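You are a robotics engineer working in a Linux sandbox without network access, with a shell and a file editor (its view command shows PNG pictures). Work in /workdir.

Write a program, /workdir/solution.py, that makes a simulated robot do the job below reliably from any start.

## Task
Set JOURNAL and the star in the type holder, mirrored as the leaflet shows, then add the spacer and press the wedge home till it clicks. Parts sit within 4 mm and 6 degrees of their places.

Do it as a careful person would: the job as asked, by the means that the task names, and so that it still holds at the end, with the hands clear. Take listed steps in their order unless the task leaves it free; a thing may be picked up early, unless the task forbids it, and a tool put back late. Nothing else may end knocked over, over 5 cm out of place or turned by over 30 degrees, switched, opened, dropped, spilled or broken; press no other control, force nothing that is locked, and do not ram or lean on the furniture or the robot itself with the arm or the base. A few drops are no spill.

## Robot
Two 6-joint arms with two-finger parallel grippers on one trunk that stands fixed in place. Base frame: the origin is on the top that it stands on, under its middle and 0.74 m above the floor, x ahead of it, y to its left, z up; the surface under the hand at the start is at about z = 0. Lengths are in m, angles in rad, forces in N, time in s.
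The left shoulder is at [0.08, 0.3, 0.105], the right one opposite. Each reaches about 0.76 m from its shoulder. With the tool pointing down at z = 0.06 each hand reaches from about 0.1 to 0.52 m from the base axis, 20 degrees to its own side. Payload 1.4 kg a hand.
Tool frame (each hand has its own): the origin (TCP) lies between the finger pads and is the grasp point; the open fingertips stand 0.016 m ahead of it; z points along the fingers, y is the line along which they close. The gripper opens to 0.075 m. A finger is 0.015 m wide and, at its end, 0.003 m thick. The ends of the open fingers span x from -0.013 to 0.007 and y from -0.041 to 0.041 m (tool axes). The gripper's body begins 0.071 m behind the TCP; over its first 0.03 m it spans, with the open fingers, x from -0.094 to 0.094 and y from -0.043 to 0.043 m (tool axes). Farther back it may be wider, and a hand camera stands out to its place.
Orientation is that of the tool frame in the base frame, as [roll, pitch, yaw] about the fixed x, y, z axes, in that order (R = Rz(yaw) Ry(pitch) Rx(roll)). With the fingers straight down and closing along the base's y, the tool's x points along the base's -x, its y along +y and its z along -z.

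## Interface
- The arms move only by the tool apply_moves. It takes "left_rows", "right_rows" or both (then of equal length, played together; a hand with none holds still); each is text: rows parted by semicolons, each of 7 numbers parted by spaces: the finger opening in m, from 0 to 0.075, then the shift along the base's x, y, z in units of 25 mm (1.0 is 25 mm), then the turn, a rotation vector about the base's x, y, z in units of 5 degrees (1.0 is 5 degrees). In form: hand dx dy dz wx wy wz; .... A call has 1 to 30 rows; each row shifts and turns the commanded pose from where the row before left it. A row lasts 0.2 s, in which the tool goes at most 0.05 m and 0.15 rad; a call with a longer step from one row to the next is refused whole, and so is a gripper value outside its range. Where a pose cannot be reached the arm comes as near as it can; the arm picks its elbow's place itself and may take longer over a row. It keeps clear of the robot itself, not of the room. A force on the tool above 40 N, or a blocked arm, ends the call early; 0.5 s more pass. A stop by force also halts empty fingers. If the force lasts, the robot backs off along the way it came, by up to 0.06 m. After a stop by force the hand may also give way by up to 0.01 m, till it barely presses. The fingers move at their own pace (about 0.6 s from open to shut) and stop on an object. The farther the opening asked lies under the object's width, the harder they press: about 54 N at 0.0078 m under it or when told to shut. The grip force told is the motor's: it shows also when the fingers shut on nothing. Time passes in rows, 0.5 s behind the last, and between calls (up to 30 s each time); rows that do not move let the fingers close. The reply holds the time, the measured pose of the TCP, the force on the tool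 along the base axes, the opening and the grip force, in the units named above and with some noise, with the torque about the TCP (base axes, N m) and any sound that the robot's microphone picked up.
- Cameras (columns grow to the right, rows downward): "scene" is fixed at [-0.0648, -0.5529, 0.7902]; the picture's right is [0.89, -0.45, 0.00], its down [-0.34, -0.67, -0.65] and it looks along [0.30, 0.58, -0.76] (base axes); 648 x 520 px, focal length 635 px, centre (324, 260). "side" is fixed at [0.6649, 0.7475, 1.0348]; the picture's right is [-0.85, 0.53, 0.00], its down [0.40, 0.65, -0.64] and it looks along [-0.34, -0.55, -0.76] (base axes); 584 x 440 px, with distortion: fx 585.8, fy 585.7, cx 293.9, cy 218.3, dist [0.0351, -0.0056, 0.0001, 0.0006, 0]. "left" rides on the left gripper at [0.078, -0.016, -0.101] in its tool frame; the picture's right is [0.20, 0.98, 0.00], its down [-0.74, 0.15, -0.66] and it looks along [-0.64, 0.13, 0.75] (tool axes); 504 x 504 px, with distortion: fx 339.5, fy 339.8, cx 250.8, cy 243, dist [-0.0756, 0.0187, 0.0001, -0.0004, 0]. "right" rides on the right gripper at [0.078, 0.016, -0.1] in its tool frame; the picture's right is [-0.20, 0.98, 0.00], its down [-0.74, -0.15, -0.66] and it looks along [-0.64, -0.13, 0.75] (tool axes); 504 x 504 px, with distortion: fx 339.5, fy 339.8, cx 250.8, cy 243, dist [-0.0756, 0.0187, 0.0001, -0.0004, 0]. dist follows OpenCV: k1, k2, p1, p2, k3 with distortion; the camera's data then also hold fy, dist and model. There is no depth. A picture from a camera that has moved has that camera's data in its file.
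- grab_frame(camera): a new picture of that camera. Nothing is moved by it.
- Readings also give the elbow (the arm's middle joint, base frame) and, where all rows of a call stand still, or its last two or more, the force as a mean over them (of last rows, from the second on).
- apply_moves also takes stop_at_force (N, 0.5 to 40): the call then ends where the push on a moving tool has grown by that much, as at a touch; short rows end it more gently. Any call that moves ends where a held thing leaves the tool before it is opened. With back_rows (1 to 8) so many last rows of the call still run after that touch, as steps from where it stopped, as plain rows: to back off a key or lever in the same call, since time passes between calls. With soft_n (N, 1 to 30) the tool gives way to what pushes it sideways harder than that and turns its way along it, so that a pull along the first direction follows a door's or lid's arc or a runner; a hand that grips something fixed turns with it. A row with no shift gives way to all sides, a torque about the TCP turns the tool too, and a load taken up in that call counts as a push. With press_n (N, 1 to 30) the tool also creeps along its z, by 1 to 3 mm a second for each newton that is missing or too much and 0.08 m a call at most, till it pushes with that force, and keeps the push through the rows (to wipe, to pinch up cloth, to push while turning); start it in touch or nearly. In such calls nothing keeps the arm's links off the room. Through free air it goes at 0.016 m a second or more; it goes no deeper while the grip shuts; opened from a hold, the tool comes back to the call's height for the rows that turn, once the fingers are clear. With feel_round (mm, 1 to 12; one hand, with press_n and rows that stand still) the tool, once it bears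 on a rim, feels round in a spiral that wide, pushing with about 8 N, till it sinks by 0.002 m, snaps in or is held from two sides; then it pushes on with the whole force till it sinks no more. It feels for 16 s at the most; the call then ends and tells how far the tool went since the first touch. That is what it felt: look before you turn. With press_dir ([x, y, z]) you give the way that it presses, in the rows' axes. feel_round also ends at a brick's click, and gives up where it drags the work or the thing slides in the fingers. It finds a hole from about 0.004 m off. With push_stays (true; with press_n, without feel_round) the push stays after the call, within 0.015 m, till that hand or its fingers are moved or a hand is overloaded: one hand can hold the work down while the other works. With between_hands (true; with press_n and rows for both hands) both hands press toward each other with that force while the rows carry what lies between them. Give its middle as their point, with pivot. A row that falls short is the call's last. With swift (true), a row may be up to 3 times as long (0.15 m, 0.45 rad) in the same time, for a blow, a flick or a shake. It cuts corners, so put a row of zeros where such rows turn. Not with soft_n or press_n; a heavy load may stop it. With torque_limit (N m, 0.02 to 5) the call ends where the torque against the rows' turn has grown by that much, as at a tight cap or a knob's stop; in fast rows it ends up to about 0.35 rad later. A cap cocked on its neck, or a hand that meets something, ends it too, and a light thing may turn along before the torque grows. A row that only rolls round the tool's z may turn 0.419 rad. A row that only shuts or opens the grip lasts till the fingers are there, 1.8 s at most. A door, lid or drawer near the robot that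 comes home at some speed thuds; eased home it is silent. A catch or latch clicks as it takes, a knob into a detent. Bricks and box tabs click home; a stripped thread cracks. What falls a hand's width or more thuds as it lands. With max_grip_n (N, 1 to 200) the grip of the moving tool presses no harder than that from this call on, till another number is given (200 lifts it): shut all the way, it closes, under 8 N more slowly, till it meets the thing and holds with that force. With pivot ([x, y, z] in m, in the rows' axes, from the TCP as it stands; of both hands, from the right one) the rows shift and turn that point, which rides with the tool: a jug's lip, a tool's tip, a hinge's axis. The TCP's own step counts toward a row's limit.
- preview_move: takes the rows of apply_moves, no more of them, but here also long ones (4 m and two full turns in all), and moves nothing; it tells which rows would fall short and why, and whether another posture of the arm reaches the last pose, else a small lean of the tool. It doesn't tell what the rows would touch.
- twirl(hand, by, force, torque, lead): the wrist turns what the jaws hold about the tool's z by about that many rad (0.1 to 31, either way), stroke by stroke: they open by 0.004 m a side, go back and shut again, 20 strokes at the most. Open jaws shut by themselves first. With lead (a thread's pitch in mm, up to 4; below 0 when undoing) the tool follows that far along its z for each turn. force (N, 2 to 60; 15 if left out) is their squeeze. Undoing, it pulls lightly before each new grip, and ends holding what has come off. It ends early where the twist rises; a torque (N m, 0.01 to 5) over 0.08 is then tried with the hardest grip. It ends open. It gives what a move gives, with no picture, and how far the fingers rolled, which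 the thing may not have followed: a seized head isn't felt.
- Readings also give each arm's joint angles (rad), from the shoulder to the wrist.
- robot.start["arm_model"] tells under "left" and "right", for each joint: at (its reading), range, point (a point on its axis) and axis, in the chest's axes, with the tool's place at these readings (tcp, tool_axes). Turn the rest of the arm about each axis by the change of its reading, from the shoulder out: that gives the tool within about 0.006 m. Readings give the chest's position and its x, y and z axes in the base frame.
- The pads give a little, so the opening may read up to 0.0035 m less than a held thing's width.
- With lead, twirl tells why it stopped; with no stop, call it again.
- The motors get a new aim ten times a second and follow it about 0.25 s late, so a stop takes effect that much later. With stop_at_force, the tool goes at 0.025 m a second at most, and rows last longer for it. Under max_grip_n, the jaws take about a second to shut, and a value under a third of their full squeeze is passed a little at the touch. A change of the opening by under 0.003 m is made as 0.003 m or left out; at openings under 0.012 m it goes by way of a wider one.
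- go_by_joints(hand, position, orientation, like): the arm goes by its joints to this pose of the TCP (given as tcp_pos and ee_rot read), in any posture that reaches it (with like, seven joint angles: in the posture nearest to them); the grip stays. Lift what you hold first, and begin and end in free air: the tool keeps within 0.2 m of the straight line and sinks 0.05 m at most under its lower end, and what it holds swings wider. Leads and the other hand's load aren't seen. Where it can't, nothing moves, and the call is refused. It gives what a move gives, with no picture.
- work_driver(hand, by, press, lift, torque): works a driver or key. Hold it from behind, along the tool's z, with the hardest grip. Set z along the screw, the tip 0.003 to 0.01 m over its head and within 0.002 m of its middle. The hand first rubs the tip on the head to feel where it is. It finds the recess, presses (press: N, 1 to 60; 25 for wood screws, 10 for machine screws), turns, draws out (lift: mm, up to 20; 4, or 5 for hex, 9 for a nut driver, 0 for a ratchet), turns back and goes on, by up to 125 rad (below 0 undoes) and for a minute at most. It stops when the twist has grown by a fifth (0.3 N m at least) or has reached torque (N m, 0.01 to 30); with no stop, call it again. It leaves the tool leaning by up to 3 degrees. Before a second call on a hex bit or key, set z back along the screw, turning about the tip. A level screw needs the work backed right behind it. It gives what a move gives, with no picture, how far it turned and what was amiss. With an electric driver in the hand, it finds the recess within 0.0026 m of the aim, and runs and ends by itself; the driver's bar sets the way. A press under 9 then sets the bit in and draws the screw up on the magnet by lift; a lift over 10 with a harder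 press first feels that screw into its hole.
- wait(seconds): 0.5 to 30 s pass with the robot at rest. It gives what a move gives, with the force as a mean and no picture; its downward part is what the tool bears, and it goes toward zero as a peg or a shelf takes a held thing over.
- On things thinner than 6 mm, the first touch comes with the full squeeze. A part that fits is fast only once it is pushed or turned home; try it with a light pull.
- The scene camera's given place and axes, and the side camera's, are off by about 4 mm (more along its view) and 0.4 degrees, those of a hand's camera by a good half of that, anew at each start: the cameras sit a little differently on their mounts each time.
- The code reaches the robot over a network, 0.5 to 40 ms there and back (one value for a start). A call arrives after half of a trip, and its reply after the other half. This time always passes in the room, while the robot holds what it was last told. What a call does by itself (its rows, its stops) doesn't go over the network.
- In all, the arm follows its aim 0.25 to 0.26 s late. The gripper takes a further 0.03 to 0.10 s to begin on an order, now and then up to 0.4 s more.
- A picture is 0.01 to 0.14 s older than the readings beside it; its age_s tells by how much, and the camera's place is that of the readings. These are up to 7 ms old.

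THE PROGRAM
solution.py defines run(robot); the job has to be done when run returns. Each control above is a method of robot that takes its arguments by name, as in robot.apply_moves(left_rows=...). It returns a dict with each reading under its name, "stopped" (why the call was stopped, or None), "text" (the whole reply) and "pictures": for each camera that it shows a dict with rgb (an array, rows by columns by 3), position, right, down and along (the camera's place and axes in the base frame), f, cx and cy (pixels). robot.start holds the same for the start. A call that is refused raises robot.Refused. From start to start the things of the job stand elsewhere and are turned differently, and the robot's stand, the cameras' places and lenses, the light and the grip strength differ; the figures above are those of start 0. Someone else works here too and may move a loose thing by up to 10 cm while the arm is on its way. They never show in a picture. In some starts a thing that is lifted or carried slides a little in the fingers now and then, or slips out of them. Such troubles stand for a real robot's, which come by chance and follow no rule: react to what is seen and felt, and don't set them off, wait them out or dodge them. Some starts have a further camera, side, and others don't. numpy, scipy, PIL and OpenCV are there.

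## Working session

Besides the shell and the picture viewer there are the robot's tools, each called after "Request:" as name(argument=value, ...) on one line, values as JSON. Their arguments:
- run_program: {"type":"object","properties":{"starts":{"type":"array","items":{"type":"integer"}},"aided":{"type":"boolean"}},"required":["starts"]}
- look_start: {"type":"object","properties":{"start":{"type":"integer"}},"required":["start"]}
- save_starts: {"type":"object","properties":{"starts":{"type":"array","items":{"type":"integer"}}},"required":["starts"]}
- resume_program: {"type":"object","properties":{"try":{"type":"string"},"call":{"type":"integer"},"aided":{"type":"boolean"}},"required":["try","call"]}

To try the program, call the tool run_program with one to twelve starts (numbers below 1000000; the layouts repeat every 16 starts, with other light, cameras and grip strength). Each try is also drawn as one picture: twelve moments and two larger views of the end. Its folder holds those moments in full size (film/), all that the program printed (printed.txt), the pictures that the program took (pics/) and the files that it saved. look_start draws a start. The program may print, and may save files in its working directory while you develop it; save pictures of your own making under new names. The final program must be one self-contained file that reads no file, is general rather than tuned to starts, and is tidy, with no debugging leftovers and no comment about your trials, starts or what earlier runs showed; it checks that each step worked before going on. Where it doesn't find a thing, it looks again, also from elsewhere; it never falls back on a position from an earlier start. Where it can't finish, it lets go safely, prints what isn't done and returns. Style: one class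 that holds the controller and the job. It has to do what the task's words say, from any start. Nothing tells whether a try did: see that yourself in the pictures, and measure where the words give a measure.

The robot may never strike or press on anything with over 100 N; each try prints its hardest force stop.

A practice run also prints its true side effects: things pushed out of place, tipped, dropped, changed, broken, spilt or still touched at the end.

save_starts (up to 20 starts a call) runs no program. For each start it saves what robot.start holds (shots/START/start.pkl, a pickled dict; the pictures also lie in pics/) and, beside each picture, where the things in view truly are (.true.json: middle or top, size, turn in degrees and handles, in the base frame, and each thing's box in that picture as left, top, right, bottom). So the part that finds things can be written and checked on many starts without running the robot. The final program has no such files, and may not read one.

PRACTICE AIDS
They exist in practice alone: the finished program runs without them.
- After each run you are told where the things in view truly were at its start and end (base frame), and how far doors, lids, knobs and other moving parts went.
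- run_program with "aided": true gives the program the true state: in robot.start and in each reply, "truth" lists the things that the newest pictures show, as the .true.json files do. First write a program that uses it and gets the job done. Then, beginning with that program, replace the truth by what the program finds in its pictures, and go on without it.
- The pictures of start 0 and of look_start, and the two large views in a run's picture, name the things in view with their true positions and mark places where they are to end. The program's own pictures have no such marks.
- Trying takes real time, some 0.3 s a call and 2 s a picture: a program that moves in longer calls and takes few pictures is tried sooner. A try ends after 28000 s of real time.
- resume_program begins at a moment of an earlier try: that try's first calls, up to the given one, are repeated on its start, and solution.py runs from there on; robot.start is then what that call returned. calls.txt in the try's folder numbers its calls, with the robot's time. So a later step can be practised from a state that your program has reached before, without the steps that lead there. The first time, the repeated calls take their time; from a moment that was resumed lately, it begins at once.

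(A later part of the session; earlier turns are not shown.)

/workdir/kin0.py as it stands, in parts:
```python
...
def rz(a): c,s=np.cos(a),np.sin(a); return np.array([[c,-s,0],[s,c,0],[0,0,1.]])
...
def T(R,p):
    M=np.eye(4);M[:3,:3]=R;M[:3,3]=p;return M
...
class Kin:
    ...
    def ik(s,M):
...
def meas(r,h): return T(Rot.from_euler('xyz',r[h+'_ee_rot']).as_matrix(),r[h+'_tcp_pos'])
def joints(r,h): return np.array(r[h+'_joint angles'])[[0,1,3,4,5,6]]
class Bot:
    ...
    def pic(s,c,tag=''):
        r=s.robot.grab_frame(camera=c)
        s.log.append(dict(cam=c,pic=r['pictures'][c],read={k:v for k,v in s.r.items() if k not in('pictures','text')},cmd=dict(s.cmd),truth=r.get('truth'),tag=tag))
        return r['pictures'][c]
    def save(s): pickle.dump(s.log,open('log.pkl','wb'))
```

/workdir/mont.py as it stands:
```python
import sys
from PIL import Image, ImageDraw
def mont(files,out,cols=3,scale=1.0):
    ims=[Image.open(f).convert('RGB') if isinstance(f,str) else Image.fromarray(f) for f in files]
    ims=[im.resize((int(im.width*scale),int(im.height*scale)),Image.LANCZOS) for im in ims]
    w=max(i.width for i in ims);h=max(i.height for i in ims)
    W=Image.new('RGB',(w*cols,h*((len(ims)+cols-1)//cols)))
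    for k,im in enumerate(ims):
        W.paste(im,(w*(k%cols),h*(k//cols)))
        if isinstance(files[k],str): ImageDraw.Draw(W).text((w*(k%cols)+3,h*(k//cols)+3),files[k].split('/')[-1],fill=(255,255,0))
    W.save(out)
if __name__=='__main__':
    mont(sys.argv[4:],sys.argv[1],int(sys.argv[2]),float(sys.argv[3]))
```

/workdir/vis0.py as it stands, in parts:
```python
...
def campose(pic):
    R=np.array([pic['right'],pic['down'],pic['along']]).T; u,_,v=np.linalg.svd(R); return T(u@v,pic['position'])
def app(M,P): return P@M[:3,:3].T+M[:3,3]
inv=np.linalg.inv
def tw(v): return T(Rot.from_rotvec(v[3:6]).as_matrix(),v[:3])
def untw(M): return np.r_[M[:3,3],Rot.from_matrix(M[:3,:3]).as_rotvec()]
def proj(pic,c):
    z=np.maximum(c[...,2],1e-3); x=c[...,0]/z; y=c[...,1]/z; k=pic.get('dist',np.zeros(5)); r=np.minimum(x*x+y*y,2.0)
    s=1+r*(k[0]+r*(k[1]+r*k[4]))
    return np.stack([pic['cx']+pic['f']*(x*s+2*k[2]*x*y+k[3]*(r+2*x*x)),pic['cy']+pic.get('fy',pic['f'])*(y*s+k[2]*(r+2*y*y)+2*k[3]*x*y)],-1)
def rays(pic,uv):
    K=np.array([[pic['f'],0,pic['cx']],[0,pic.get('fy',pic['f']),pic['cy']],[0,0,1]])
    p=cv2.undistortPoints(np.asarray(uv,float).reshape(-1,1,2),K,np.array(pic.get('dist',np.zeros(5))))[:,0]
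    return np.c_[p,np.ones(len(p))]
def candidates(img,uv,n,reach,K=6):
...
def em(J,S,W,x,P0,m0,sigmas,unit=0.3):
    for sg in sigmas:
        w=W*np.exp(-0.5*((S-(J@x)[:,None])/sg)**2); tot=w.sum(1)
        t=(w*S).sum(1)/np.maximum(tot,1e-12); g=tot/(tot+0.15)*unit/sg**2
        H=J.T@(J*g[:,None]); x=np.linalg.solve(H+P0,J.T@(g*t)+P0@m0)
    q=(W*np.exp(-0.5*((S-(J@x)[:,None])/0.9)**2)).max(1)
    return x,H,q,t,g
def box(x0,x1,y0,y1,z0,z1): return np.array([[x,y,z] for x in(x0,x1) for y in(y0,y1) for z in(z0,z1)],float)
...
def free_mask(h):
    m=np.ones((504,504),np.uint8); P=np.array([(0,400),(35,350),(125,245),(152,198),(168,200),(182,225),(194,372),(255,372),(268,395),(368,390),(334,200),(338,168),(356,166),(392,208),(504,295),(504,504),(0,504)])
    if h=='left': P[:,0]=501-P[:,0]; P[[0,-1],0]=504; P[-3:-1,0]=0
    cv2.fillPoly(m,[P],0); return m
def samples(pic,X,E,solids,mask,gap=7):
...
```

Request:
run_program(starts=[0,4,5,9,13,22], aided=true)

```text
start 0: the program ran to its end; ended at 78 s after 62 calls; force stops 0; side effects: none; picture: runs/007_start0/film.png
truly, at the start (base frame, m): type holder middle [0.257, 0.054, 0.012], turned -92.0 degrees; brass letter middle [0.274, -0.348, 0.012], turned 154.0 degrees; brass letter middle [0.395, -0.204, 0.012], turned -131.0 degrees; brass letter middle [0.097, 0.151, 0.012], turned -86.0 degrees; brass letter middle [0.27, -0.106, 0.012], turned -58.0 degrees; brass letter middle [0.231, 0.29, 0.012], turned -155.0 degrees; brass letter middle [0.414, 0.325, 0.012], turned 175.0 degrees; brass letter middle [0.396, 0.077, 0.012], turned -102.0 degrees; brass star middle [0.207, 0.226, 0.012], turned 34.0 degrees; silver spacer middle [0.121, -0.18, 0.01], turned -124.0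 degrees; red wedge middle [0.291, -0.281, 0.008], turned -13.0 degrees; leaflet middle [0.604, 0.085, 0.133], turned -84.0 degrees
truly, at the end (base frame, m): type holder middle [0.257, 0.054, 0.012], turned -92.0 degrees; brass letter middle [0.274, -0.348, 0.012], turned 154.0 degrees; brass letter middle [0.395, -0.204, 0.012], turned -131.0 degrees; brass letter middle [0.097, 0.151, 0.012], turned -86.0 degrees; brass letter middle [0.27, -0.106, 0.012], turned -58.0 degrees; brass letter middle [0.231, 0.29, 0.012], turned -155.0 degrees; brass letter middle [0.414, 0.325, 0.012], turned 175.0 degrees; brass star middle [0.171, 0.289, 0.012], turned 40.0 degrees; silver spacer middle [0.121, -0.18, 0.01], turned -124.0 degrees; red wedge middle [0.291, -0.281, 0.008], turned -13.0 degrees; leaflet middle [0.604, 0.085, 0.133], turned -84.0 degrees

start 4: the program ran to its end; ended at 66 s after 52 calls; force stops 0; side effects: none; picture: runs/007_start4/film.png
truly, at the start (base frame, m): type holder middle [0.233, -0.086, 0.012], turned 147.0 degrees; brass letter middle [0.355, -0.344, 0.012], turned 107.0 degrees; brass letter middle [0.513, -0.312, 0.012], turned 3.0 degrees; brass letter middle [0.157, 0.342, 0.012], turned -153.0 degrees; brass letter middle [0.21, -0.323, 0.012], turned 163.0 degrees; brass letter middle [0.216, 0.204, 0.012], turned -89.0 degrees; brass letter middle [0.423, 0.095, 0.012], turned 128.0 degrees; brass letter middle [0.279, 0.238, 0.012], turned 105.0 degrees; brass star middle [0.464, 0.196, 0.012], turned 59.0 degrees; silver spacer middle [0.373, -0.281, 0.01], turned -89.0 degrees; red wedge middle [0.368, -0.398, 0.008], turned -179.0 degrees; leaflet middle [0.569, -0.059, 0.133], turned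 -87.0 degrees
truly, at the end (base frame, m): type holder middle [0.233, -0.086, 0.012], turned 147.0 degrees; brass letter middle [0.277, -0.288, 0.012], turned 123.0 degrees; brass letter middle [0.513, -0.312, 0.012], turned 3.0 degrees; brass letter middle [0.157, 0.342, 0.012], turned -153.0 degrees; brass letter middle [0.21, -0.323, 0.012], turned 163.0 degrees; brass letter middle [0.216, 0.204, 0.012], turned -89.0 degrees; brass letter middle [0.423, 0.095, 0.012], turned 128.0 degrees; brass letter middle [0.279, 0.238, 0.012], turned 105.0 degrees; brass star middle [0.464, 0.196, 0.012], turned 59.0 degrees; silver spacer middle [0.373, -0.281, 0.01], turned -89.0 degrees; red wedge middle [0.368, -0.398, 0.008], turned -179.0 degrees; leaflet middle [0.569, -0.059, 0.133], turned -87.0 degrees

start 5: the program ran to its end; ended at 89 s after 65 calls; force stops 0; side effects: none; picture: runs/007_start5/film.png
truly, at the start (base frame, m): type holder middle [0.408, 0.044, 0.012], turned 8.0 degrees; brass letter middle [0.197, -0.197, 0.012], turned 75.0 degrees; brass letter middle [0.262, -0.371, 0.012], turned -12.0 degrees; brass letter middle [0.175, 0.092, 0.012], turned -162.0 degrees; brass letter middle [0.274, -0.158, 0.012], turned -153.0 degrees; brass letter middle [0.244, 0.275, 0.012], turned -126.0 degrees; brass letter middle [0.192, 0.011, 0.012], turned -89.0 degrees; brass letter middle [0.274, 0.218, 0.012], turned 49.0 degrees; brass star middle [0.113, 0.153, 0.012], turned -102.0 degrees; silver spacer middle [0.383, -0.287, 0.01], turned 100.0 degrees; red wedge middle [0.252, -0.255, 0.008], turned 174.0 degrees; leaflet middle [0.688, -0.083, 0.133], turned -95.0 degrees
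truly, at the end (base frame, m): type holder middle [0.408, 0.044, 0.012], turned 8.0 degrees; brass letter middle [0.197, -0.197, 0.012], turned 75.0 degrees; brass letter middle [0.262, -0.371, 0.012], turned -12.0 degrees; brass letter middle [0.175, 0.092, 0.012], turned -162.0 degrees; brass letter middle [0.274, -0.158, 0.012], turned -153.0 degrees; brass letter middle [0.244, 0.275, 0.012], turned -126.0 degrees; brass letter middle [0.192, 0.011, 0.012], turned -89.0 degrees; brass letter middle [0.274, 0.218, 0.012], turned 49.0 degrees; brass star middle [0.113, 0.153, 0.012], turned -102.0 degrees; silver spacer middle [0.383, -0.287, 0.01], turned 100.0 degrees; red wedge middle [0.252, -0.255, 0.008], turned 174.0 degrees; leaflet middle [0.688, -0.083, 0.133], turned -95.0 degrees

start 9: the program ran to its end; ended at 57 s after 35 calls; force stops 0; side effects: none; picture: runs/007_start9/film.png
truly, at the start (base frame, m): type holder middle [0.282, 0.148, 0.012], turned -145.0 degrees; brass letter middle [-0.08, 0.038, 0.012], turned 60.0 degrees; brass letter middle [0.143, -0.192, 0.012], turned 100.0 degrees; brass letter middle [0.304, 0.505, 0.012], turned -67.0 degrees; brass letter middle [0.124, -0.028, 0.012], turned -120.0 degrees; brass letter middle [0.412, 0.521, 0.012], turned -147.0 degrees; brass letter middle [0.445, 0.34, 0.012], turned 13.0 degrees; brass letter middle [0.576, 0.297, 0.012], turned -35.0 degrees; brass star middle [0.488, 0.232, 0.012], turned 54.0 degrees; silver spacer middle [0.023, -0.15, 0.01], turned -70.0 degrees; red wedge middle [0.193, -0.091, 0.008], turned -137.0 degrees; leaflet middle [0.57, 0.043, 0.133], turned -128.0 degrees
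truly, at the end (base frame, m): type holder middle [0.282, 0.148, 0.012], turned -145.0 degrees; brass letter middle [-0.08, 0.038, 0.012], turned 60.0 degrees; brass letter middle [0.143, -0.192, 0.012], turned 100.0 degrees; brass letter middle [0.304, 0.505, 0.012], turned -67.0 degrees; brass letter middle [0.124, -0.028, 0.012], turned -120.0 degrees; brass letter middle [0.412, 0.521, 0.012], turned -147.0 degrees; brass letter middle [0.445, 0.34, 0.012], turned 13.0 degrees; brass letter middle [0.576, 0.297, 0.012], turned -35.0 degrees; brass star middle [0.488, 0.232, 0.012], turned 54.0 degrees; silver spacer middle [0.023, -0.15, 0.01], turned -70.0 degrees; red wedge middle [0.193, -0.091, 0.008], turned -137.0 degrees; leaflet middle [0.57, 0.043, 0.133], turned -128.0 degrees

start 13: the program ran to its end; ended at 96 s after 65 calls; force stops 0; side effects: none; picture: runs/007_start13/film.png
truly, at the start (base frame, m): type holder middle [0.344, 0.317, 0.012], turned -52.0 degrees; brass letter middle [0.19, 0.076, 0.012], turned 147.0 degrees; brass letter middle [0.231, 0.118, 0.012], turned 1.0 degrees; brass letter middle [0.259, 0.657, 0.012], turned -98.0 degrees; brass letter middle [0.329, -0.03, 0.012], turned 167.0 degrees; brass letter middle [0.345, 0.517, 0.012], turned -179.0 degrees; brass letter middle [0.238, 0.61, 0.012], turned -56.0 degrees; brass letter middle [0.116, 0.462, 0.012], turned -24.0 degrees; brass star middle [0.131, 0.585, 0.012], turned 179.0 degrees; silver spacer middle [0.42, 0.073, 0.01], turned 97.0 degrees; red wedge middle [0.173, -0.017, 0.008], turned 147.0 degrees; leaflet middle [0.631, 0.194, 0.133], turned -95.0 degrees
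truly, at the end (base frame, m): type holder middle [0.344, 0.317, 0.012], turned -52.0 degrees; brass letter middle [0.19, 0.076, 0.012], turned 147.0 degrees; brass letter middle [0.231, 0.118, 0.012], turned 1.0 degrees; brass letter middle [0.259, 0.657, 0.012], turned -98.0 degrees; brass letter middle [0.329, -0.03, 0.012], turned 167.0 degrees; brass letter middle [0.345, 0.517, 0.012], turned -179.0 degrees; brass letter middle [0.238, 0.61, 0.012], turned -56.0 degrees; brass letter middle [0.116, 0.462, 0.012], turned -24.0 degrees; brass star middle [0.131, 0.585, 0.012], turned 179.0 degrees; silver spacer middle [0.329, 0.097, 0.01], turned 94.0 degrees; red wedge middle [0.173, -0.017, 0.008], turned 147.0 degrees; leaflet middle [0.631, 0.194, 0.133], turned -95.0 degrees

start 22: the program ran to its end; ended at 88 s after 65 calls; force stops 0; side effects: none; picture: runs/007_start22/film.png
truly, at the start (base frame, m): type holder middle [0.219, -0.1, 0.012], turned 178.0 degrees; brass letter middle [0.234, -0.449, 0.012], turned -149.0 degrees; brass letter middle [0.331, -0.347, 0.012], turned -20.0 degrees; brass letter middle [0.324, 0.04, 0.012], turned 93.0 degrees; brass letter middle [0.348, -0.42, 0.012], turned 44.0 degrees; brass letter middle [0.292, 0.172, 0.012], turned 72.0 degrees; brass letter middle [0.118, 0.129, 0.012], turned 63.0 degrees; brass letter middle [0.324, 0.234, 0.012], turned 89.0 degrees; brass star middle [0.195, 0.068, 0.012], turned 106.0 degrees; silver spacer middle [0.48, -0.434, 0.01], turned -39.0 degrees; red wedge middle [0.316, -0.25, 0.008], turned -37.0 degrees; leaflet middle [0.64, -0.097, 0.133], turned -80.0 degrees
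truly, at the end (base frame, m): type holder middle [0.219, -0.1, 0.012], turned 178.0 degrees; brass letter middle [0.234, -0.449, 0.012], turned -149.0 degrees; brass letter middle [0.331, -0.347, 0.012], turned -20.0 degrees; brass letter middle [0.324, 0.04, 0.012], turned 93.0 degrees; brass letter middle [0.348, -0.42, 0.012], turned 44.0 degrees; brass letter middle [0.292, 0.172, 0.012], turned 72.0 degrees; brass letter middle [0.118, 0.129, 0.012], turned 63.0 degrees; brass letter middle [0.324, 0.234, 0.012], turned 89.0 degrees; brass star middle [0.195, 0.068, 0.012], turned 106.0 degrees; silver spacer middle [0.48, -0.434, 0.01], turned -39.0 degrees; red wedge middle [0.316, -0.25, 0.008], turned -37.0 degrees; leaflet middle [0.64, -0.097, 0.133], turned -80.0 degrees
```

```bash
cd /workdir; cat > t4.py <<'EOF'
from vis0 import *
from mont import mont
ims=[]
for st in(0,9,5,4):
    L=pickle.load(open(f'runs/007_start{st}/log.pkl','rb')); seen={}
    for l in L:
        if l['tag'] and l['tag'][0]=='part':
            t=l['tag'][1]; n=(t['name'],t['size'][0]); seen[n]=seen.get(n,0)+1
            if seen[n]>1+(t['name'] in('silver spacer',) or (st in(0,9) and t['name']=='red wedge') or st==9): continue
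            u=proj(l['pic'],app(inv(campose(l['pic'])),np.array(t['centre']))).astype(int)
            c=l['pic']['rgb'][max(0,u[1]-60):u[1]+60,u[0]-60:u[0]+60]; ims.append(np.ascontiguousarray(c))
mont(ims[:48],'tmp/a.png',8,2)
EOF
python3 t4.py
```

```text
(no output)
```

View /workdir/tmp/a.png

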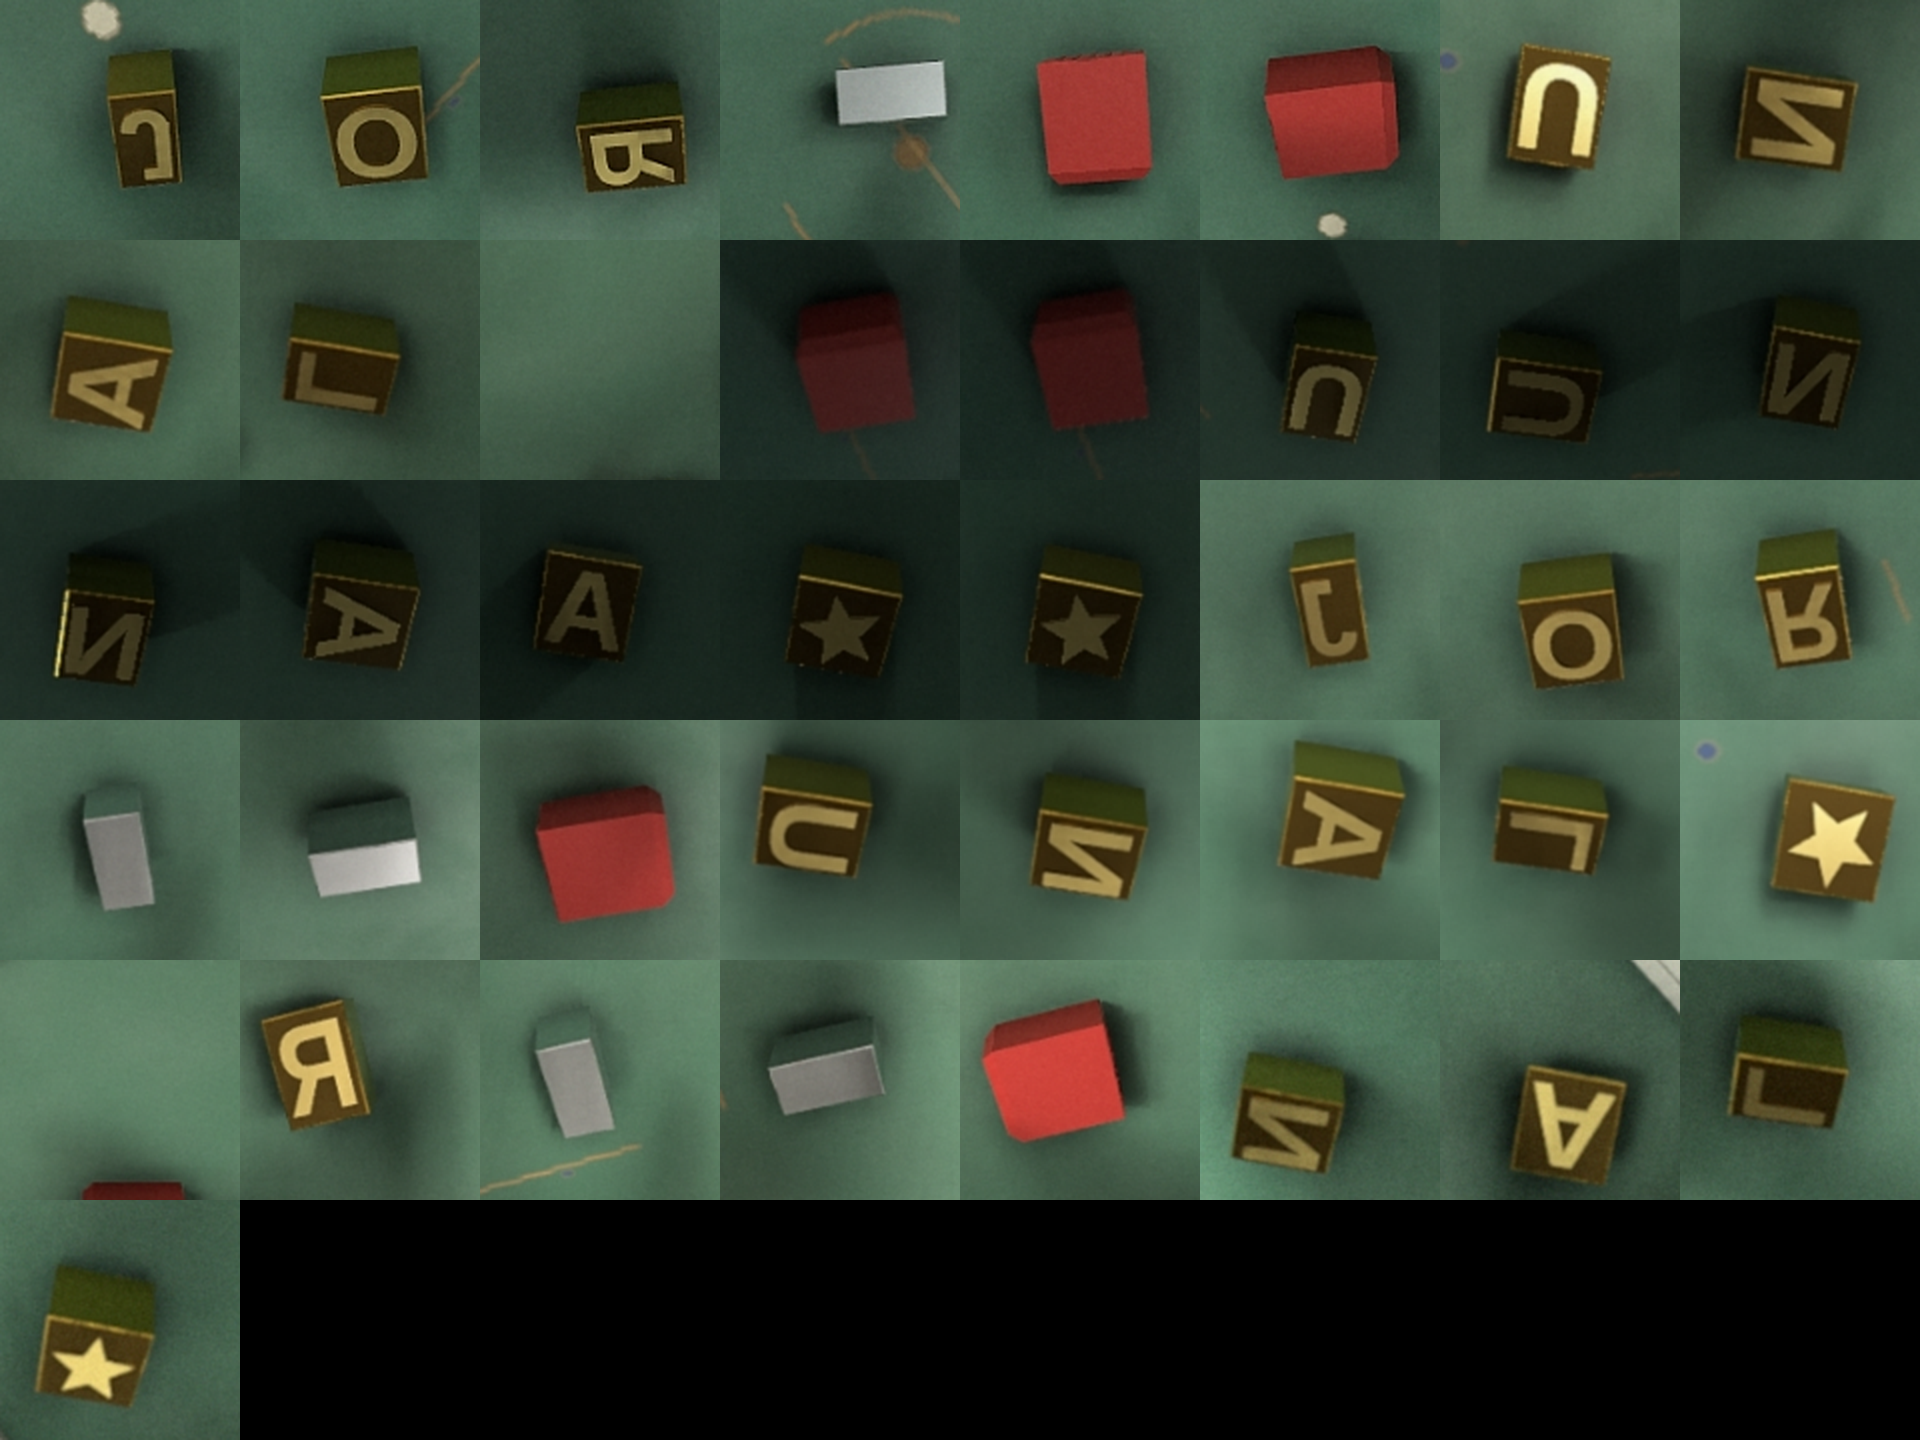

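```bash
cd /workdir; cat > t5.py <<'EOF'
from vis0 import *
from mont import mont
NM={.015:'J',.022:'O',.02:'U',.019:'R',.021:'N',.024:'A',.016:'L',.025:'*'}
def boxedges(w,d,h):
    V=box(-w/2,w/2,-d/2,d/2,0,h); return np.array([(V[i],V[j]) for i in range(8) for j in range(i) if bin(i^j).count('1')==1]),[ConvexHull(V).equations]
acc={}; fits=[]
for st in(0,4,5,13,22,9):
    L=pickle.load(open(f'runs/007_start{st}/log.pkl','rb'))
    for li,l in enumerate(L):
        if not(l['tag'] and l['tag'][0]=='part' and 'brass' in l['tag'][1]['name']): continue
        t=l['tag'][1]
        if not any(tt['centre']==t['centre'] for tt in l['truth']): continue
        n=NM[t['size'][0]]; pic=l['pic']; X0=inv(campose(pic))@T(rz(np.radians(t['yaw'])),np.array(t['centre'])*[1,1,0])
        img=pic['rgb'].astype(np.float32); y=cv2.GaussianBlur(img,(0,0),1.2); m=((y[...,1]-y[...,2])/(y[...,1]+8)>0.42)&(free_mask(l['cam'])>0)
        m=cv2.morphologyEx(m.astype(np.uint8),cv2.MORPH_CLOSE,np.ones((9,9))); nl,lab,stt,cen=cv2.connectedComponentsWithStats(m)
        c=app(X0,np.array([0,0,.0115])); u0=proj(pic,c); ks=[k for k in range(1,nl) if stt[k,4]>300]
        if not ks: continue
        k=min(ks,key=lambda k:np.linalg.norm(cen[k]-u0)); r=rays(pic,cen[k])[0]; X0[:3,3]+=r/np.linalg.norm(r)*np.linalg.norm(c)-c
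        E,S=boxedges(t['size'][0],.025,.023); X=X0; P0=np.diag(1/np.array([.005,.005,.006,.04,.04,.06])**2); rng=np.random.default_rng(0)
        for reach in(9,4,3):
            P,u,nn,idx,fr=samples(pic,X,E,S,free_mask(l['cam']),gap=3)
            J=np.stack([((proj(pic,app(X@tw(v*1e-5),P))-u)*nn).sum(1)/1e-5 for v in np.eye(6)],1); C,W=candidates(img,u,nn,reach)
            R=[em(J,C,W,rng.normal(size=6)*[.001,.001,.002,.02,.02,.04]*(i>0),P0,-untw(inv(X0)@X),[2.5,2,1.5,1.5,1,1,1][(reach<5)*3:]) for i in range(20 if reach>5 else 1)]
            x,H,q,_,_=max(R,key=lambda r:r[2].sum()); X=X@tw(x)
        gx,gy=np.meshgrid((np.arange(300)-149.5)*1e-4,-(np.arange(300)-149.5)*1e-4); uv=proj(pic,app(X,np.stack([gx,gy,gx*0+.023],-1))).astype(np.float32)
        rect=cv2.remap(img,uv[...,0],uv[...,1],cv2.INTER_CUBIC)[...,:2].mean(-1)
        w=int(t['size'][0]*5000)-12; inn=rect[37:263,150-w:150+w]; lo,hi=np.percentile(inn,[20,88]); rect=(rect-lo)/(hi-lo)
        if q.mean()>0.6 and c[2]<0.2: acc.setdefault(n,[]).append(rect)
        fits.append((st,li,n,X,q.mean()))
pickle.dump(fits,open('tmp/pfits.pkl','wb'))
ims=[]; GL={}
for n in 'JOURNAL*':
    A=np.array(acc[n]); m=np.median(A,0)
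    for it in range(2):
        B=[]
        for a in A:
            try: _,Wp=cv2.findTransformECC(m.astype(np.float32),a.astype(np.float32),np.eye(2,3,dtype=np.float32),cv2.MOTION_AFFINE,(3,50,1e-4),None,5); B.append((a,Wp))
            except Exception: pass
        Wm=np.median([b[1] for b in B],0); m=np.median([cv2.warpAffine(a,(Wp-Wm+np.eye(2,3)).astype(np.float32),(300,300),flags=cv2.WARP_INVERSE_MAP|cv2.INTER_LINEAR) for a,Wp in B],0)
    GL[n]=m; print(n,len(A)); im=cv2.cvtColor((m.clip(-.2,1.2)*180+36).astype(np.uint8),cv2.COLOR_GRAY2RGB); im[::50]=(0,160,255); im[:,::50]=(0,160,255); ims.append(im)
pickle.dump(GL,open('tmp/glyphs.pkl','wb')); mont(ims,'tmp/a.png',4,1.2)
EOF
python3 t5.py
```

```text
J 8
O 8
U 10
R 10
N 12
A 11
L 10
* 8
```

View /workdir/tmp/a.png

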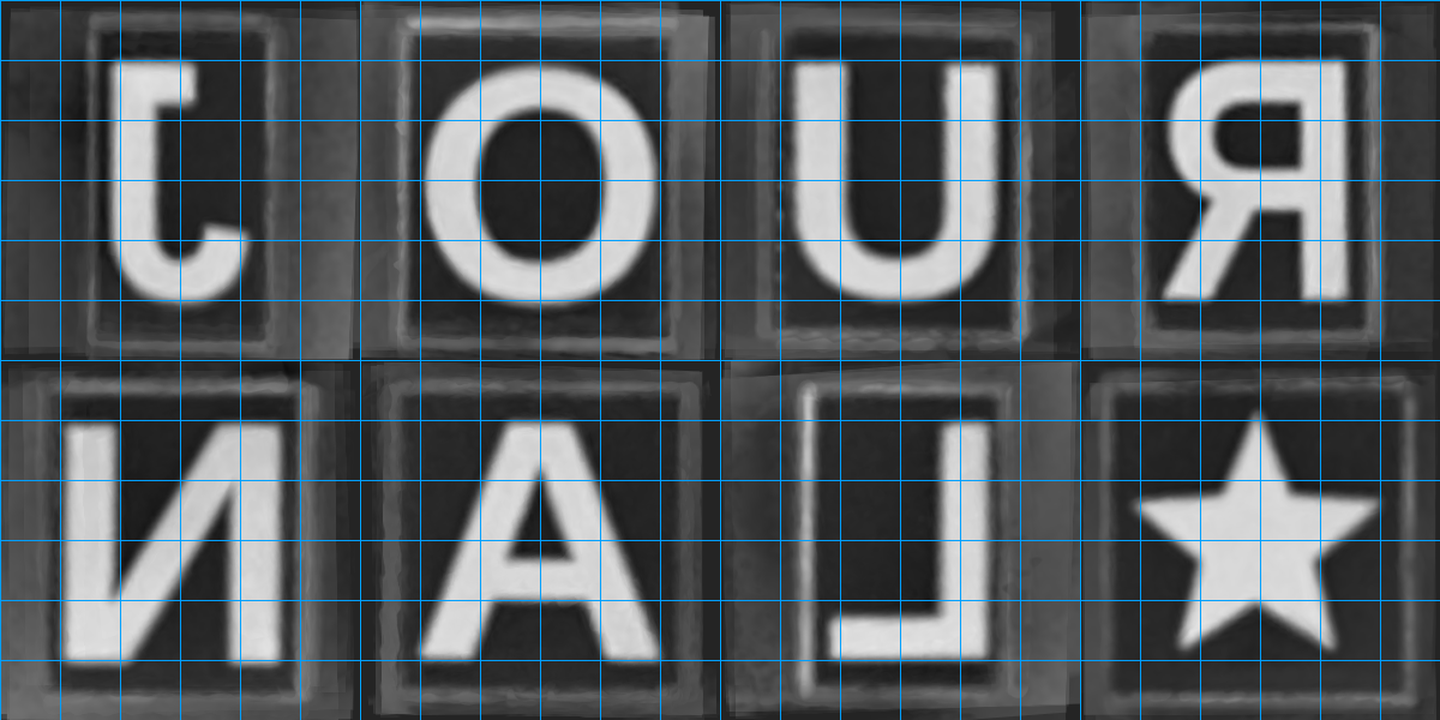

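```bash
cd /workdir; cat > t6.py <<'EOF'
from vis0 import *
GL=pickle.load(open('tmp/glyphs.pkl','rb')); W=dict(zip('JOURNAL*',[15,22,20,19,21,24,16,25]))
for n,m in GL.items():
    b=(m>0.5).astype(np.uint8); w=W[n]*5-8; b[:35]=0;b[265:]=0;b[:,:150-w]=0;b[:,150+w:]=0
    cs,_=cv2.findContours(b,cv2.RETR_LIST,cv2.CHAIN_APPROX_NONE)
    print(n,[[(round((p[0]-149.5)/10,1),round((149.5-p[1])/10,1)) for p in cv2.approxPolyDP(c,3.5,True)[:,0].tolist()] for c in cs if cv2.contourArea(c)>500])
for st in(0,8,15):
  S=pickle.load(open(f'shots/{st}/start.pkl','rb')); L=pickle.load(open(f'runs/006_start{st}/log.pkl','rb'))
  for h in('right','left'):
    k=Kin(S,h); I=[i for i,l in enumerate(L) if l['cam']==h and l['tag']=='cal']
    q=np.array([k.ik(meas(L[i]['read'],h)) for i in I]); c=np.array([k.ik(L[i]['cmd'][h]) for i in I]); p=np.array([joints(L[i-1]['read'],h) for i in I]); e=np.degrees(q-c); s=np.sign(q-p)
    F=[np.linalg.lstsq(np.c_[s[:,j],np.ones(len(s))],e[:,j],rcond=None)[0] for j in range(6)]; F=np.array(F)
    print(st,h,'lag',F[:,0],'bias',F[:,1],'res',(e-s*F[:,0]-F[:,1]).std(0))
for l in L:
    if l['tag'].startswith('back') and l['cam']=='left': print(l['tag'],np.degrees(k.ik(meas(l['read'],'left'))-k.ik(l['cmd']['left']))[int(l['tag'][4])].round(2),end='; ')
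EOF
python3 t6.py; python3 - <<'EOF'
import pickle,numpy as np,cv2
from mont import mont
L=pickle.load(open('/workdir/runs/006_start15/log.pkl','rb'))
G=[l for l in L if l['tag']=='grip']
ims=[]
for i in(4,2):
    a=G[i]['pic']['rgb'][160:460].astype(np.float32); a=((a/110).clip(0,1)**0.9*255).astype(np.uint8); a=cv2.resize(a,None,fx=3,fy=3,interpolation=cv2.INTER_CUBIC)
    for x in range(0,504,50): a[:,x*3+1]=(255,255,0)
    for y in range(40,300,50): a[y*3+1]=(255,255,0)
    ims.append(a)
mont(ims,'/workdir/tmp/a.png',1)
EOF
```

```text
J [[(-5.2, 9.8), (-5.5, 9.2), (-5.2, -6.3), (-4.3, -8.2), (-2.8, -9.6), (0.1, -10.2), (1.9, -10.1), (4.5, -8.2), (5.5, -5.0), (4.8, -4.3), (2.4, -4.0), (1.1, -6.5), (-0.7, -6.8), (-2.0, -4.8), (-2.0, 5.8), (-1.6, 6.3), (1.1, 6.7), (1.1, 9.2), (0.1, 9.8)]]
O [[(-0.7, 6.0), (1.8, 5.8), (3.5, 5.0), (5.0, 2.8), (5.5, 0.9), (5.3, -2.4), (4.5, -4.5), (2.6, -6.3), (0.7, -7.0), (-2.1, -6.7), (-4.5, -4.5), (-5.3, -2.0), (-4.8, 3.0), (-2.8, 5.3)], [(-3.0, 9.1), (-6.0, 7.7), (-8.4, 4.7), (-9.4, 1.1), (-9.1, -3.8), (-7.0, -7.5), (-4.2, -9.6), (-1.2, -10.2), (3.8, -9.8), (6.5, -8.2), (8.7, -5.2), (9.6, -0.9), (8.8, 3.9), (7.2, 6.5), (4.0, 8.7), (0.5, 9.3)]]
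U [[(-8.2, 9.7), (-8.8, 6.2), (-8.7, -2.9), (-8.0, -5.8), (-6.8, -7.5), (-4.5, -9.2), (-1.6, -9.9), (2.6, -9.8), (5.8, -8.2), (7.2, -6.2), (7.8, -3.8), (7.8, 9.3), (4.0, 9.2), (3.6, -3.9), (2.0, -6.2), (-1.1, -6.7), (-2.9, -6.0), (-4.5, -3.6), (-4.7, 9.4)]]
R [[(-3.5, 5.5), (-1.4, 6.5), (3.2, 6.5), (3.5, 1.1), (-1.6, 0.8), (-2.8, 1.2), (-4.0, 3.0)], [(-5.0, 8.9), (-7.0, 6.7), (-7.5, 3.0), (-6.7, 0.7), (-4.0, -2.0), (-7.8, -9.7), (-4.3, -9.8), (-0.7, -2.8), (3.0, -2.5), (3.5, -3.0), (3.6, -9.8), (6.8, -9.8), (7.2, -9.2), (6.8, 9.8), (-1.9, 9.8)]]
N [[(-9.2, 9.3), (-9.6, -9.8), (-8.7, -10.2), (-4.5, -10.2), (4.2, 3.6), (4.2, -9.8), (5.0, -10.3), (8.0, -10.2), (8.3, -9.1), (8.1, 9.3), (4.0, 9.6), (3.0, 8.9), (-5.3, -4.5), (-5.5, 9.2)]]
A [[(0.1, 5.7), (2.5, -0.7), (2.4, -1.8), (-1.6, -1.8), (-2.6, -1.2)], [(-2.5, 9.7), (-9.8, -9.6), (-5.8, -9.8), (-3.5, -5.0), (3.0, -5.0), (4.0, -5.3), (5.7, -9.8), (9.7, -9.8), (9.7, -8.7), (2.8, 9.2), (1.4, 9.8)]]
L [[(7.2, 9.4), (5.0, 9.8), (3.6, 8.9), (3.2, -6.2), (-5.2, -6.5), (-5.8, -7.5), (-5.5, -9.8), (6.5, -9.8), (7.2, -9.4)]]
* [[(-0.3, 9.9), (-3.1, 3.9), (-10.1, 2.9), (-5.0, -1.9), (-6.5, -8.6), (-5.8, -8.8), (-0.1, -5.3), (6.0, -8.8), (4.5, -1.9), (9.1, 2.0), (9.6, 3.0), (2.8, 3.8)]]
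0 right lag [-0.17 -0.28 -0.27 -0.19 -0.22 -0.25] bias [ 0.03  0.02  0.15 -0.12  0.02  0.11] res [0.1  0.16 0.22 0.21 0.18 0.12]
0 left lag [-0.1  -0.19 -0.25 -0.13 -0.22 -0.27] bias [ 0.09 -0.08  0.09  0.01  0.01  0.05] res [0.13 0.13 0.17 0.17 0.1  0.17]
8 right lag [-0.1  -0.23 -0.27 -0.09 -0.2  -0.28] bias [-0.03 -0.07  0.13  0.01 -0.03 -0.14] res [0.17 0.24 0.3  0.22 0.14 0.23]
8 left lag [-0.08 -0.19 -0.21 -0.16 -0.22 -0.23] bias [-0.    0.04 -0.06 -0.03  0.01  0.01] res [0.22 0.18 0.19 0.18 0.13 0.21]
15 right lag [-0.13 -0.16 -0.24 -0.21 -0.21 -0.28] bias [-0.05 -0.04  0.03  0.02 -0.01 -0.05] res [0.13 0.23 0.23 0.23 0.15 0.21]
15 left lag [-0.12 -0.29 -0.33 -0.27 -0.2  -0.2 ] bias [-0.03 -0.09  0.22 -0.12 -0.03 -0.02] res [0.08 0.21 0.32 0.28 0.12 0.14]
back0+1 -0.04; back0-1 -0.31; back1+1 0.11; back1-1 -0.43; back2+1 0.66; back2-1 -0.03; back3+1 0.55; back3-1 -0.07; back4+1 0.09; back4-1 -0.19; back5+1 0.05; back5-1 -0.37; back0+1 -0.01; back0-1 -0.09; back1+1 0.37; back1-1 -0.69; back2+1 0.33; back2-1 -0.29; back3+1 0.02; back3-1 -0.03; back4+1 0.19; back4-1 -0.16; back5+1 0.27; back5-1 0.06; 
```

View /workdir/tmp/a.png

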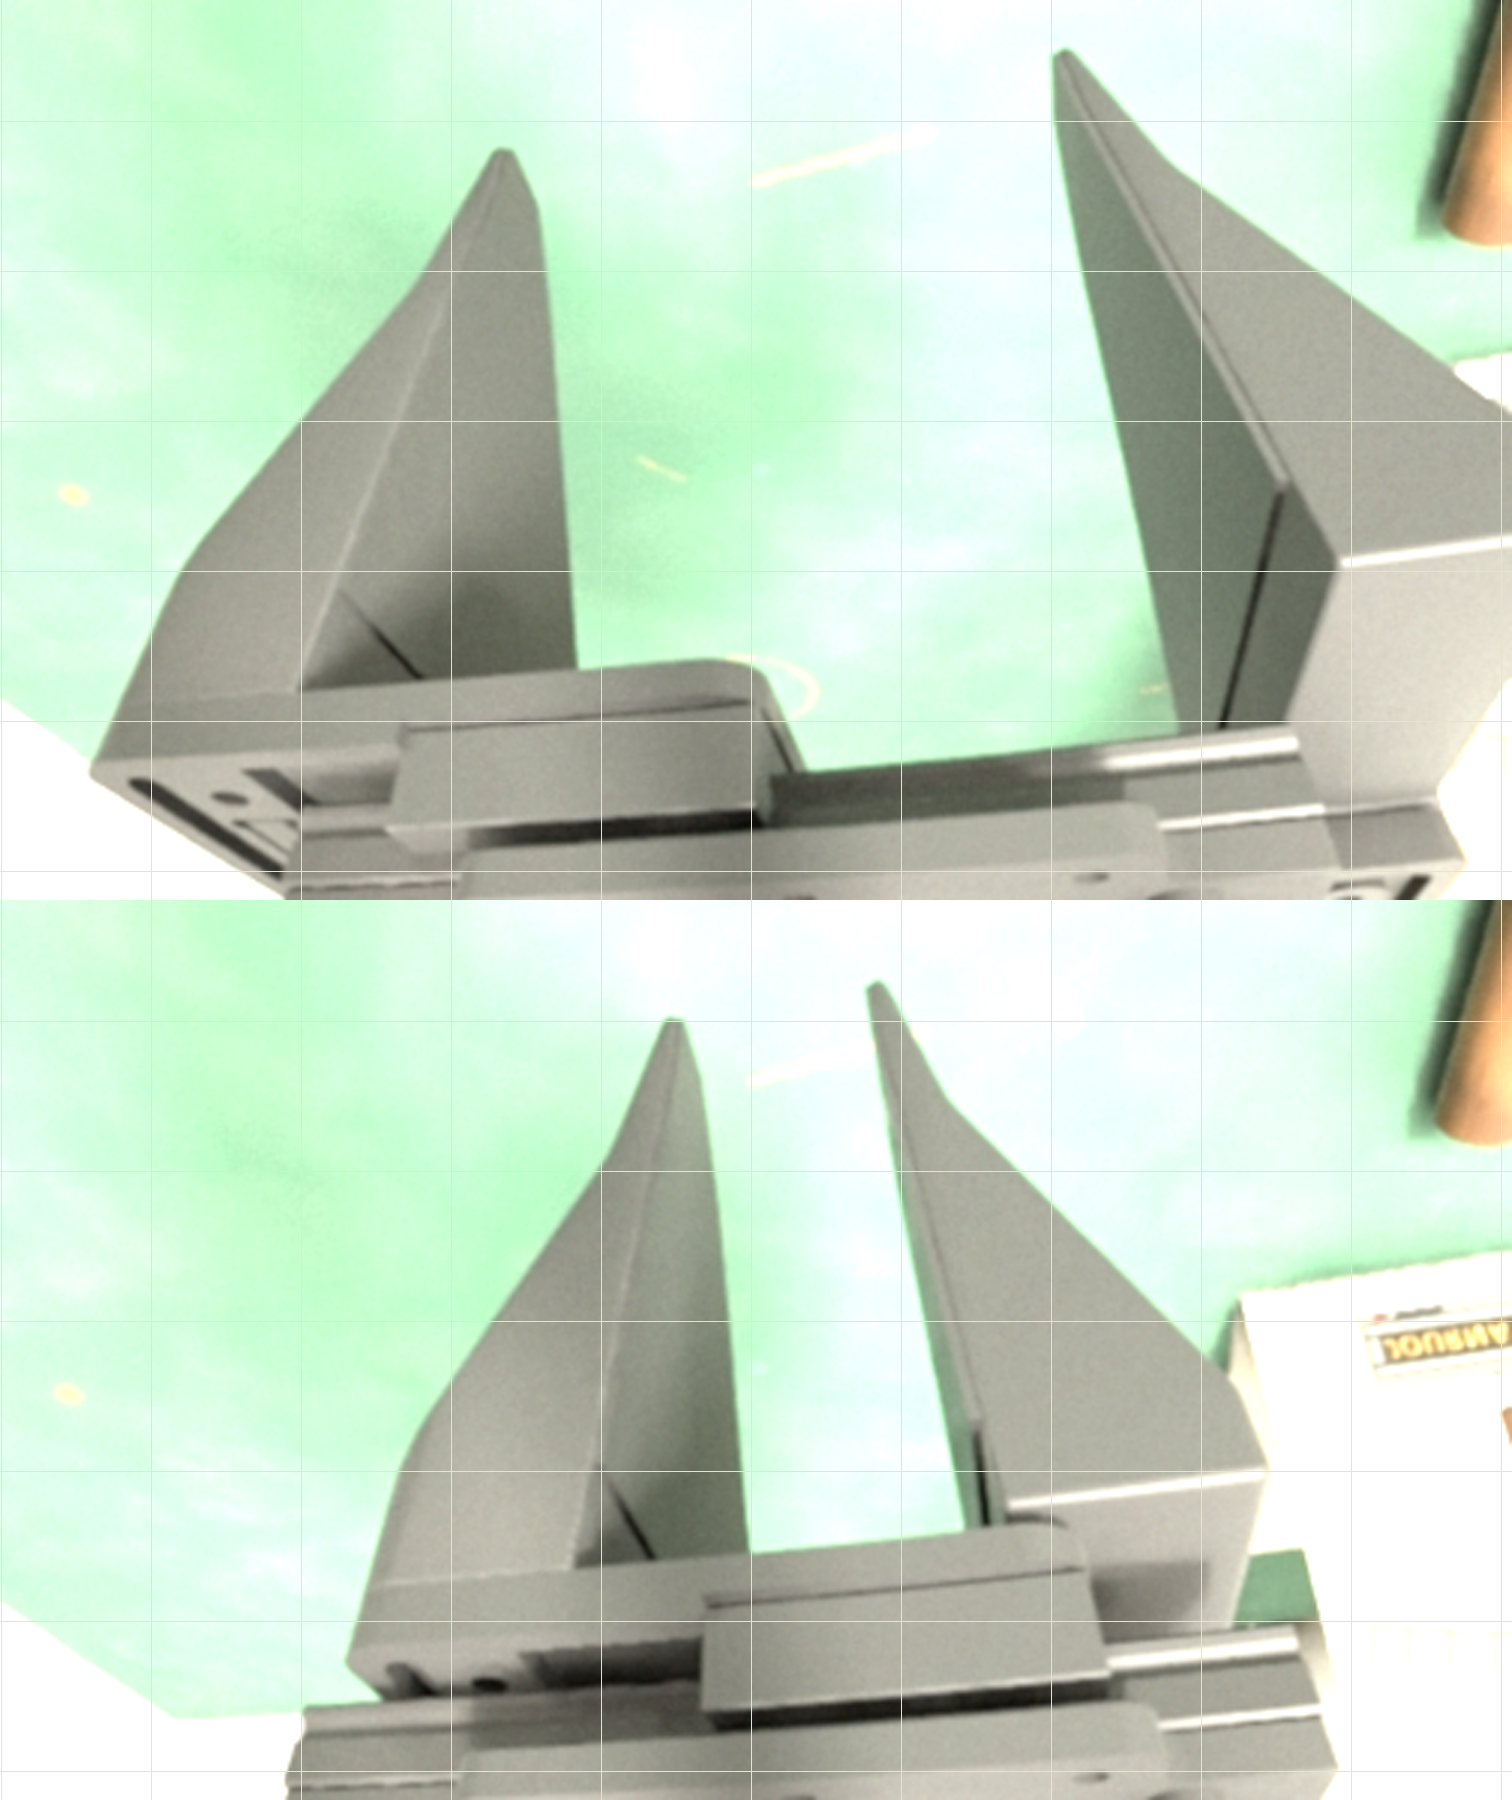

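```bash
cd /workdir; cat > t7.py <<'EOF'
from vis0 import *
from scipy.optimize import least_squares
L=pickle.load(open('runs/006_start15/log.pkl','rb')); l=[l for l in L if l['tag']=='grip'][4]; pic=l['pic']
E=inv(meas(l['read'],'right'))@campose(pic)@tw(np.r_[-.004,-.0013,-.0017,np.radians([-.23,-.05,.09])])
O=[(-1,'tipin',511,150,683,1019),(-1,'tipout',497,150,667,1019),(-1,'backknee',539,210,700,1078),(-1,'backbase',578,667,750,1553),(-1,'outknee',412,290,610,1152),(-1,'out2',180,570,415,1438),(-1,'baseout',91,772,346,1663),(-1,'frontbase',299,690,572,1568),(-1,'carriage',762,675,1080,1540),(-1,'seam',338,590,596,1463),
(1,'tipin',1053,56,866,990),(1,'tipout',1072,50,884,984),(1,'backknee',1055,118,873,1040),(1,'outknee',1178,170,950,1103),(1,'frontcorner',1336,565,1006,1505),(1,'backbase',1178,735,966,1527),(1,'seam',1283,487,977,1425)]
for s,n,a,b,c,d in O:
    u=np.array([[a/3-.33,b/3+160-.33],[c/3-.33,(d-900)/3+160-.33]])
    r=least_squares(lambda p:(proj(pic,app(inv(E),p/1000+np.array([[0,s*.0375,0],[0,s*.0125,0]])))-u).ravel(),np.zeros(3))
    rr=rays(pic,u[0])[0]@E[:3,:3].T; t=(s*.0375-E[1,3])/rr[1]
    print(s,n,r.x,r.fun.round(1),'on pad plane',(E[:3,3]+t*rr)*1e3)
EOF
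python3 t7.py; python3 - <<'EOF'
from PIL import Image
W=Image.new('RGB',(1500,600))
W.paste(Image.open('/workdir/shots/8/pics/000_scene.png').crop((230,0,390,192)).resize((500,600),Image.LANCZOS),(0,0))
W.paste(Image.open('/workdir/shots/6/pics/000_scene.png').crop((195,10,355,202)).resize((500,600),Image.LANCZOS),(500,0))
W.paste(Image.open('/workdir/shots/10/pics/000_scene.png').crop((440,290,640,520)).resize((500,600),Image.LANCZOS),(1000,0))
W.point(lambda v:255*(v/255)**.6).save('/workdir/tmp/a.png')
EOF
```

```text
-1 tipin [ 7.22 -0.34 16.34] [ 0.  0. -0. -0.] on pad plane [  7.73 -37.5   15.57]
-1 tipout [ 7.02 -2.72 17.33] [ 0.  0. -0. -0.] on pad plane [ 10.89 -37.5   11.28]
-1 backknee [-5.1  -1.01 18.5 ] [-0.1 -0.7  0.1  0.7] on pad plane [ -3.63 -37.5   15.96]
-1 backbase [-48.89  -2.89 -32.05] [ 0.   0.5 -0.  -0.5] on pad plane [-41.64 -37.5  -35.61]
-1 outknee [  8.9   -7.11 -11.93] [-0.2 -1.   0.1  0.9] on pad plane [ 17.76 -37.5  -23.09]
-1 out2 [  9.1  -21.99 -48.32] [-0.1 -1.1  0.1  1. ] on pad plane [ 31.21 -37.5  -64.27]
-1 baseout [  4.69 -25.84 -66.21] [ 0.1  1.1 -0.1 -1.1] on pad plane [ 31.15 -37.5  -77.59]
-1 frontbase [  6.64  -5.98 -60.75] [ 0.   0.3 -0.  -0.2] on pad plane [ 14.73 -37.5  -64.91]
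-1 carriage [  5.1   34.64 -62.18] [-0.  -0.1  0.   0.1] on pad plane [-167.47  -37.5    22.78]
-1 seam [  7.48  -4.67 -51.63] [ 0.   0.1 -0.  -0.1] on pad plane [ 13.86 -37.5  -55.75]
1 tipin [ 6.5  -0.17 16.74] [ 0.   0.2 -0.  -0.2] on pad plane [ 6.06 37.5  17.59]
1 tipout [ 6.94  2.33 16.72] [ 0.   0.2 -0.  -0.2] on pad plane [13.43 37.5   6.79]
1 backknee [-2.25 -0.32 16.12] [-0.2 -1.4  0.2  1.4] on pad plane [-3.78 37.5  17.24]
1 outknee [  8.03   7.09 -11.76] [-0.1 -0.6  0.1  0.6] on pad plane [ 24.32  37.5  -31.43]
1 frontcorner [  7.19   4.47 -59.73] [-0.  -0.3  0.   0.3] on pad plane [ 18.55  37.5  -65.91]
1 backbase [-49.25   1.51 -40.86] [ -2.6 -21.5   2.4  22. ] on pad plane [-48.48  37.5  -49.24]
1 seam [  6.64   3.42 -51.97] [-0.1 -0.4  0.1  0.4] on pad plane [ 15.68  37.5  -57.84]
```

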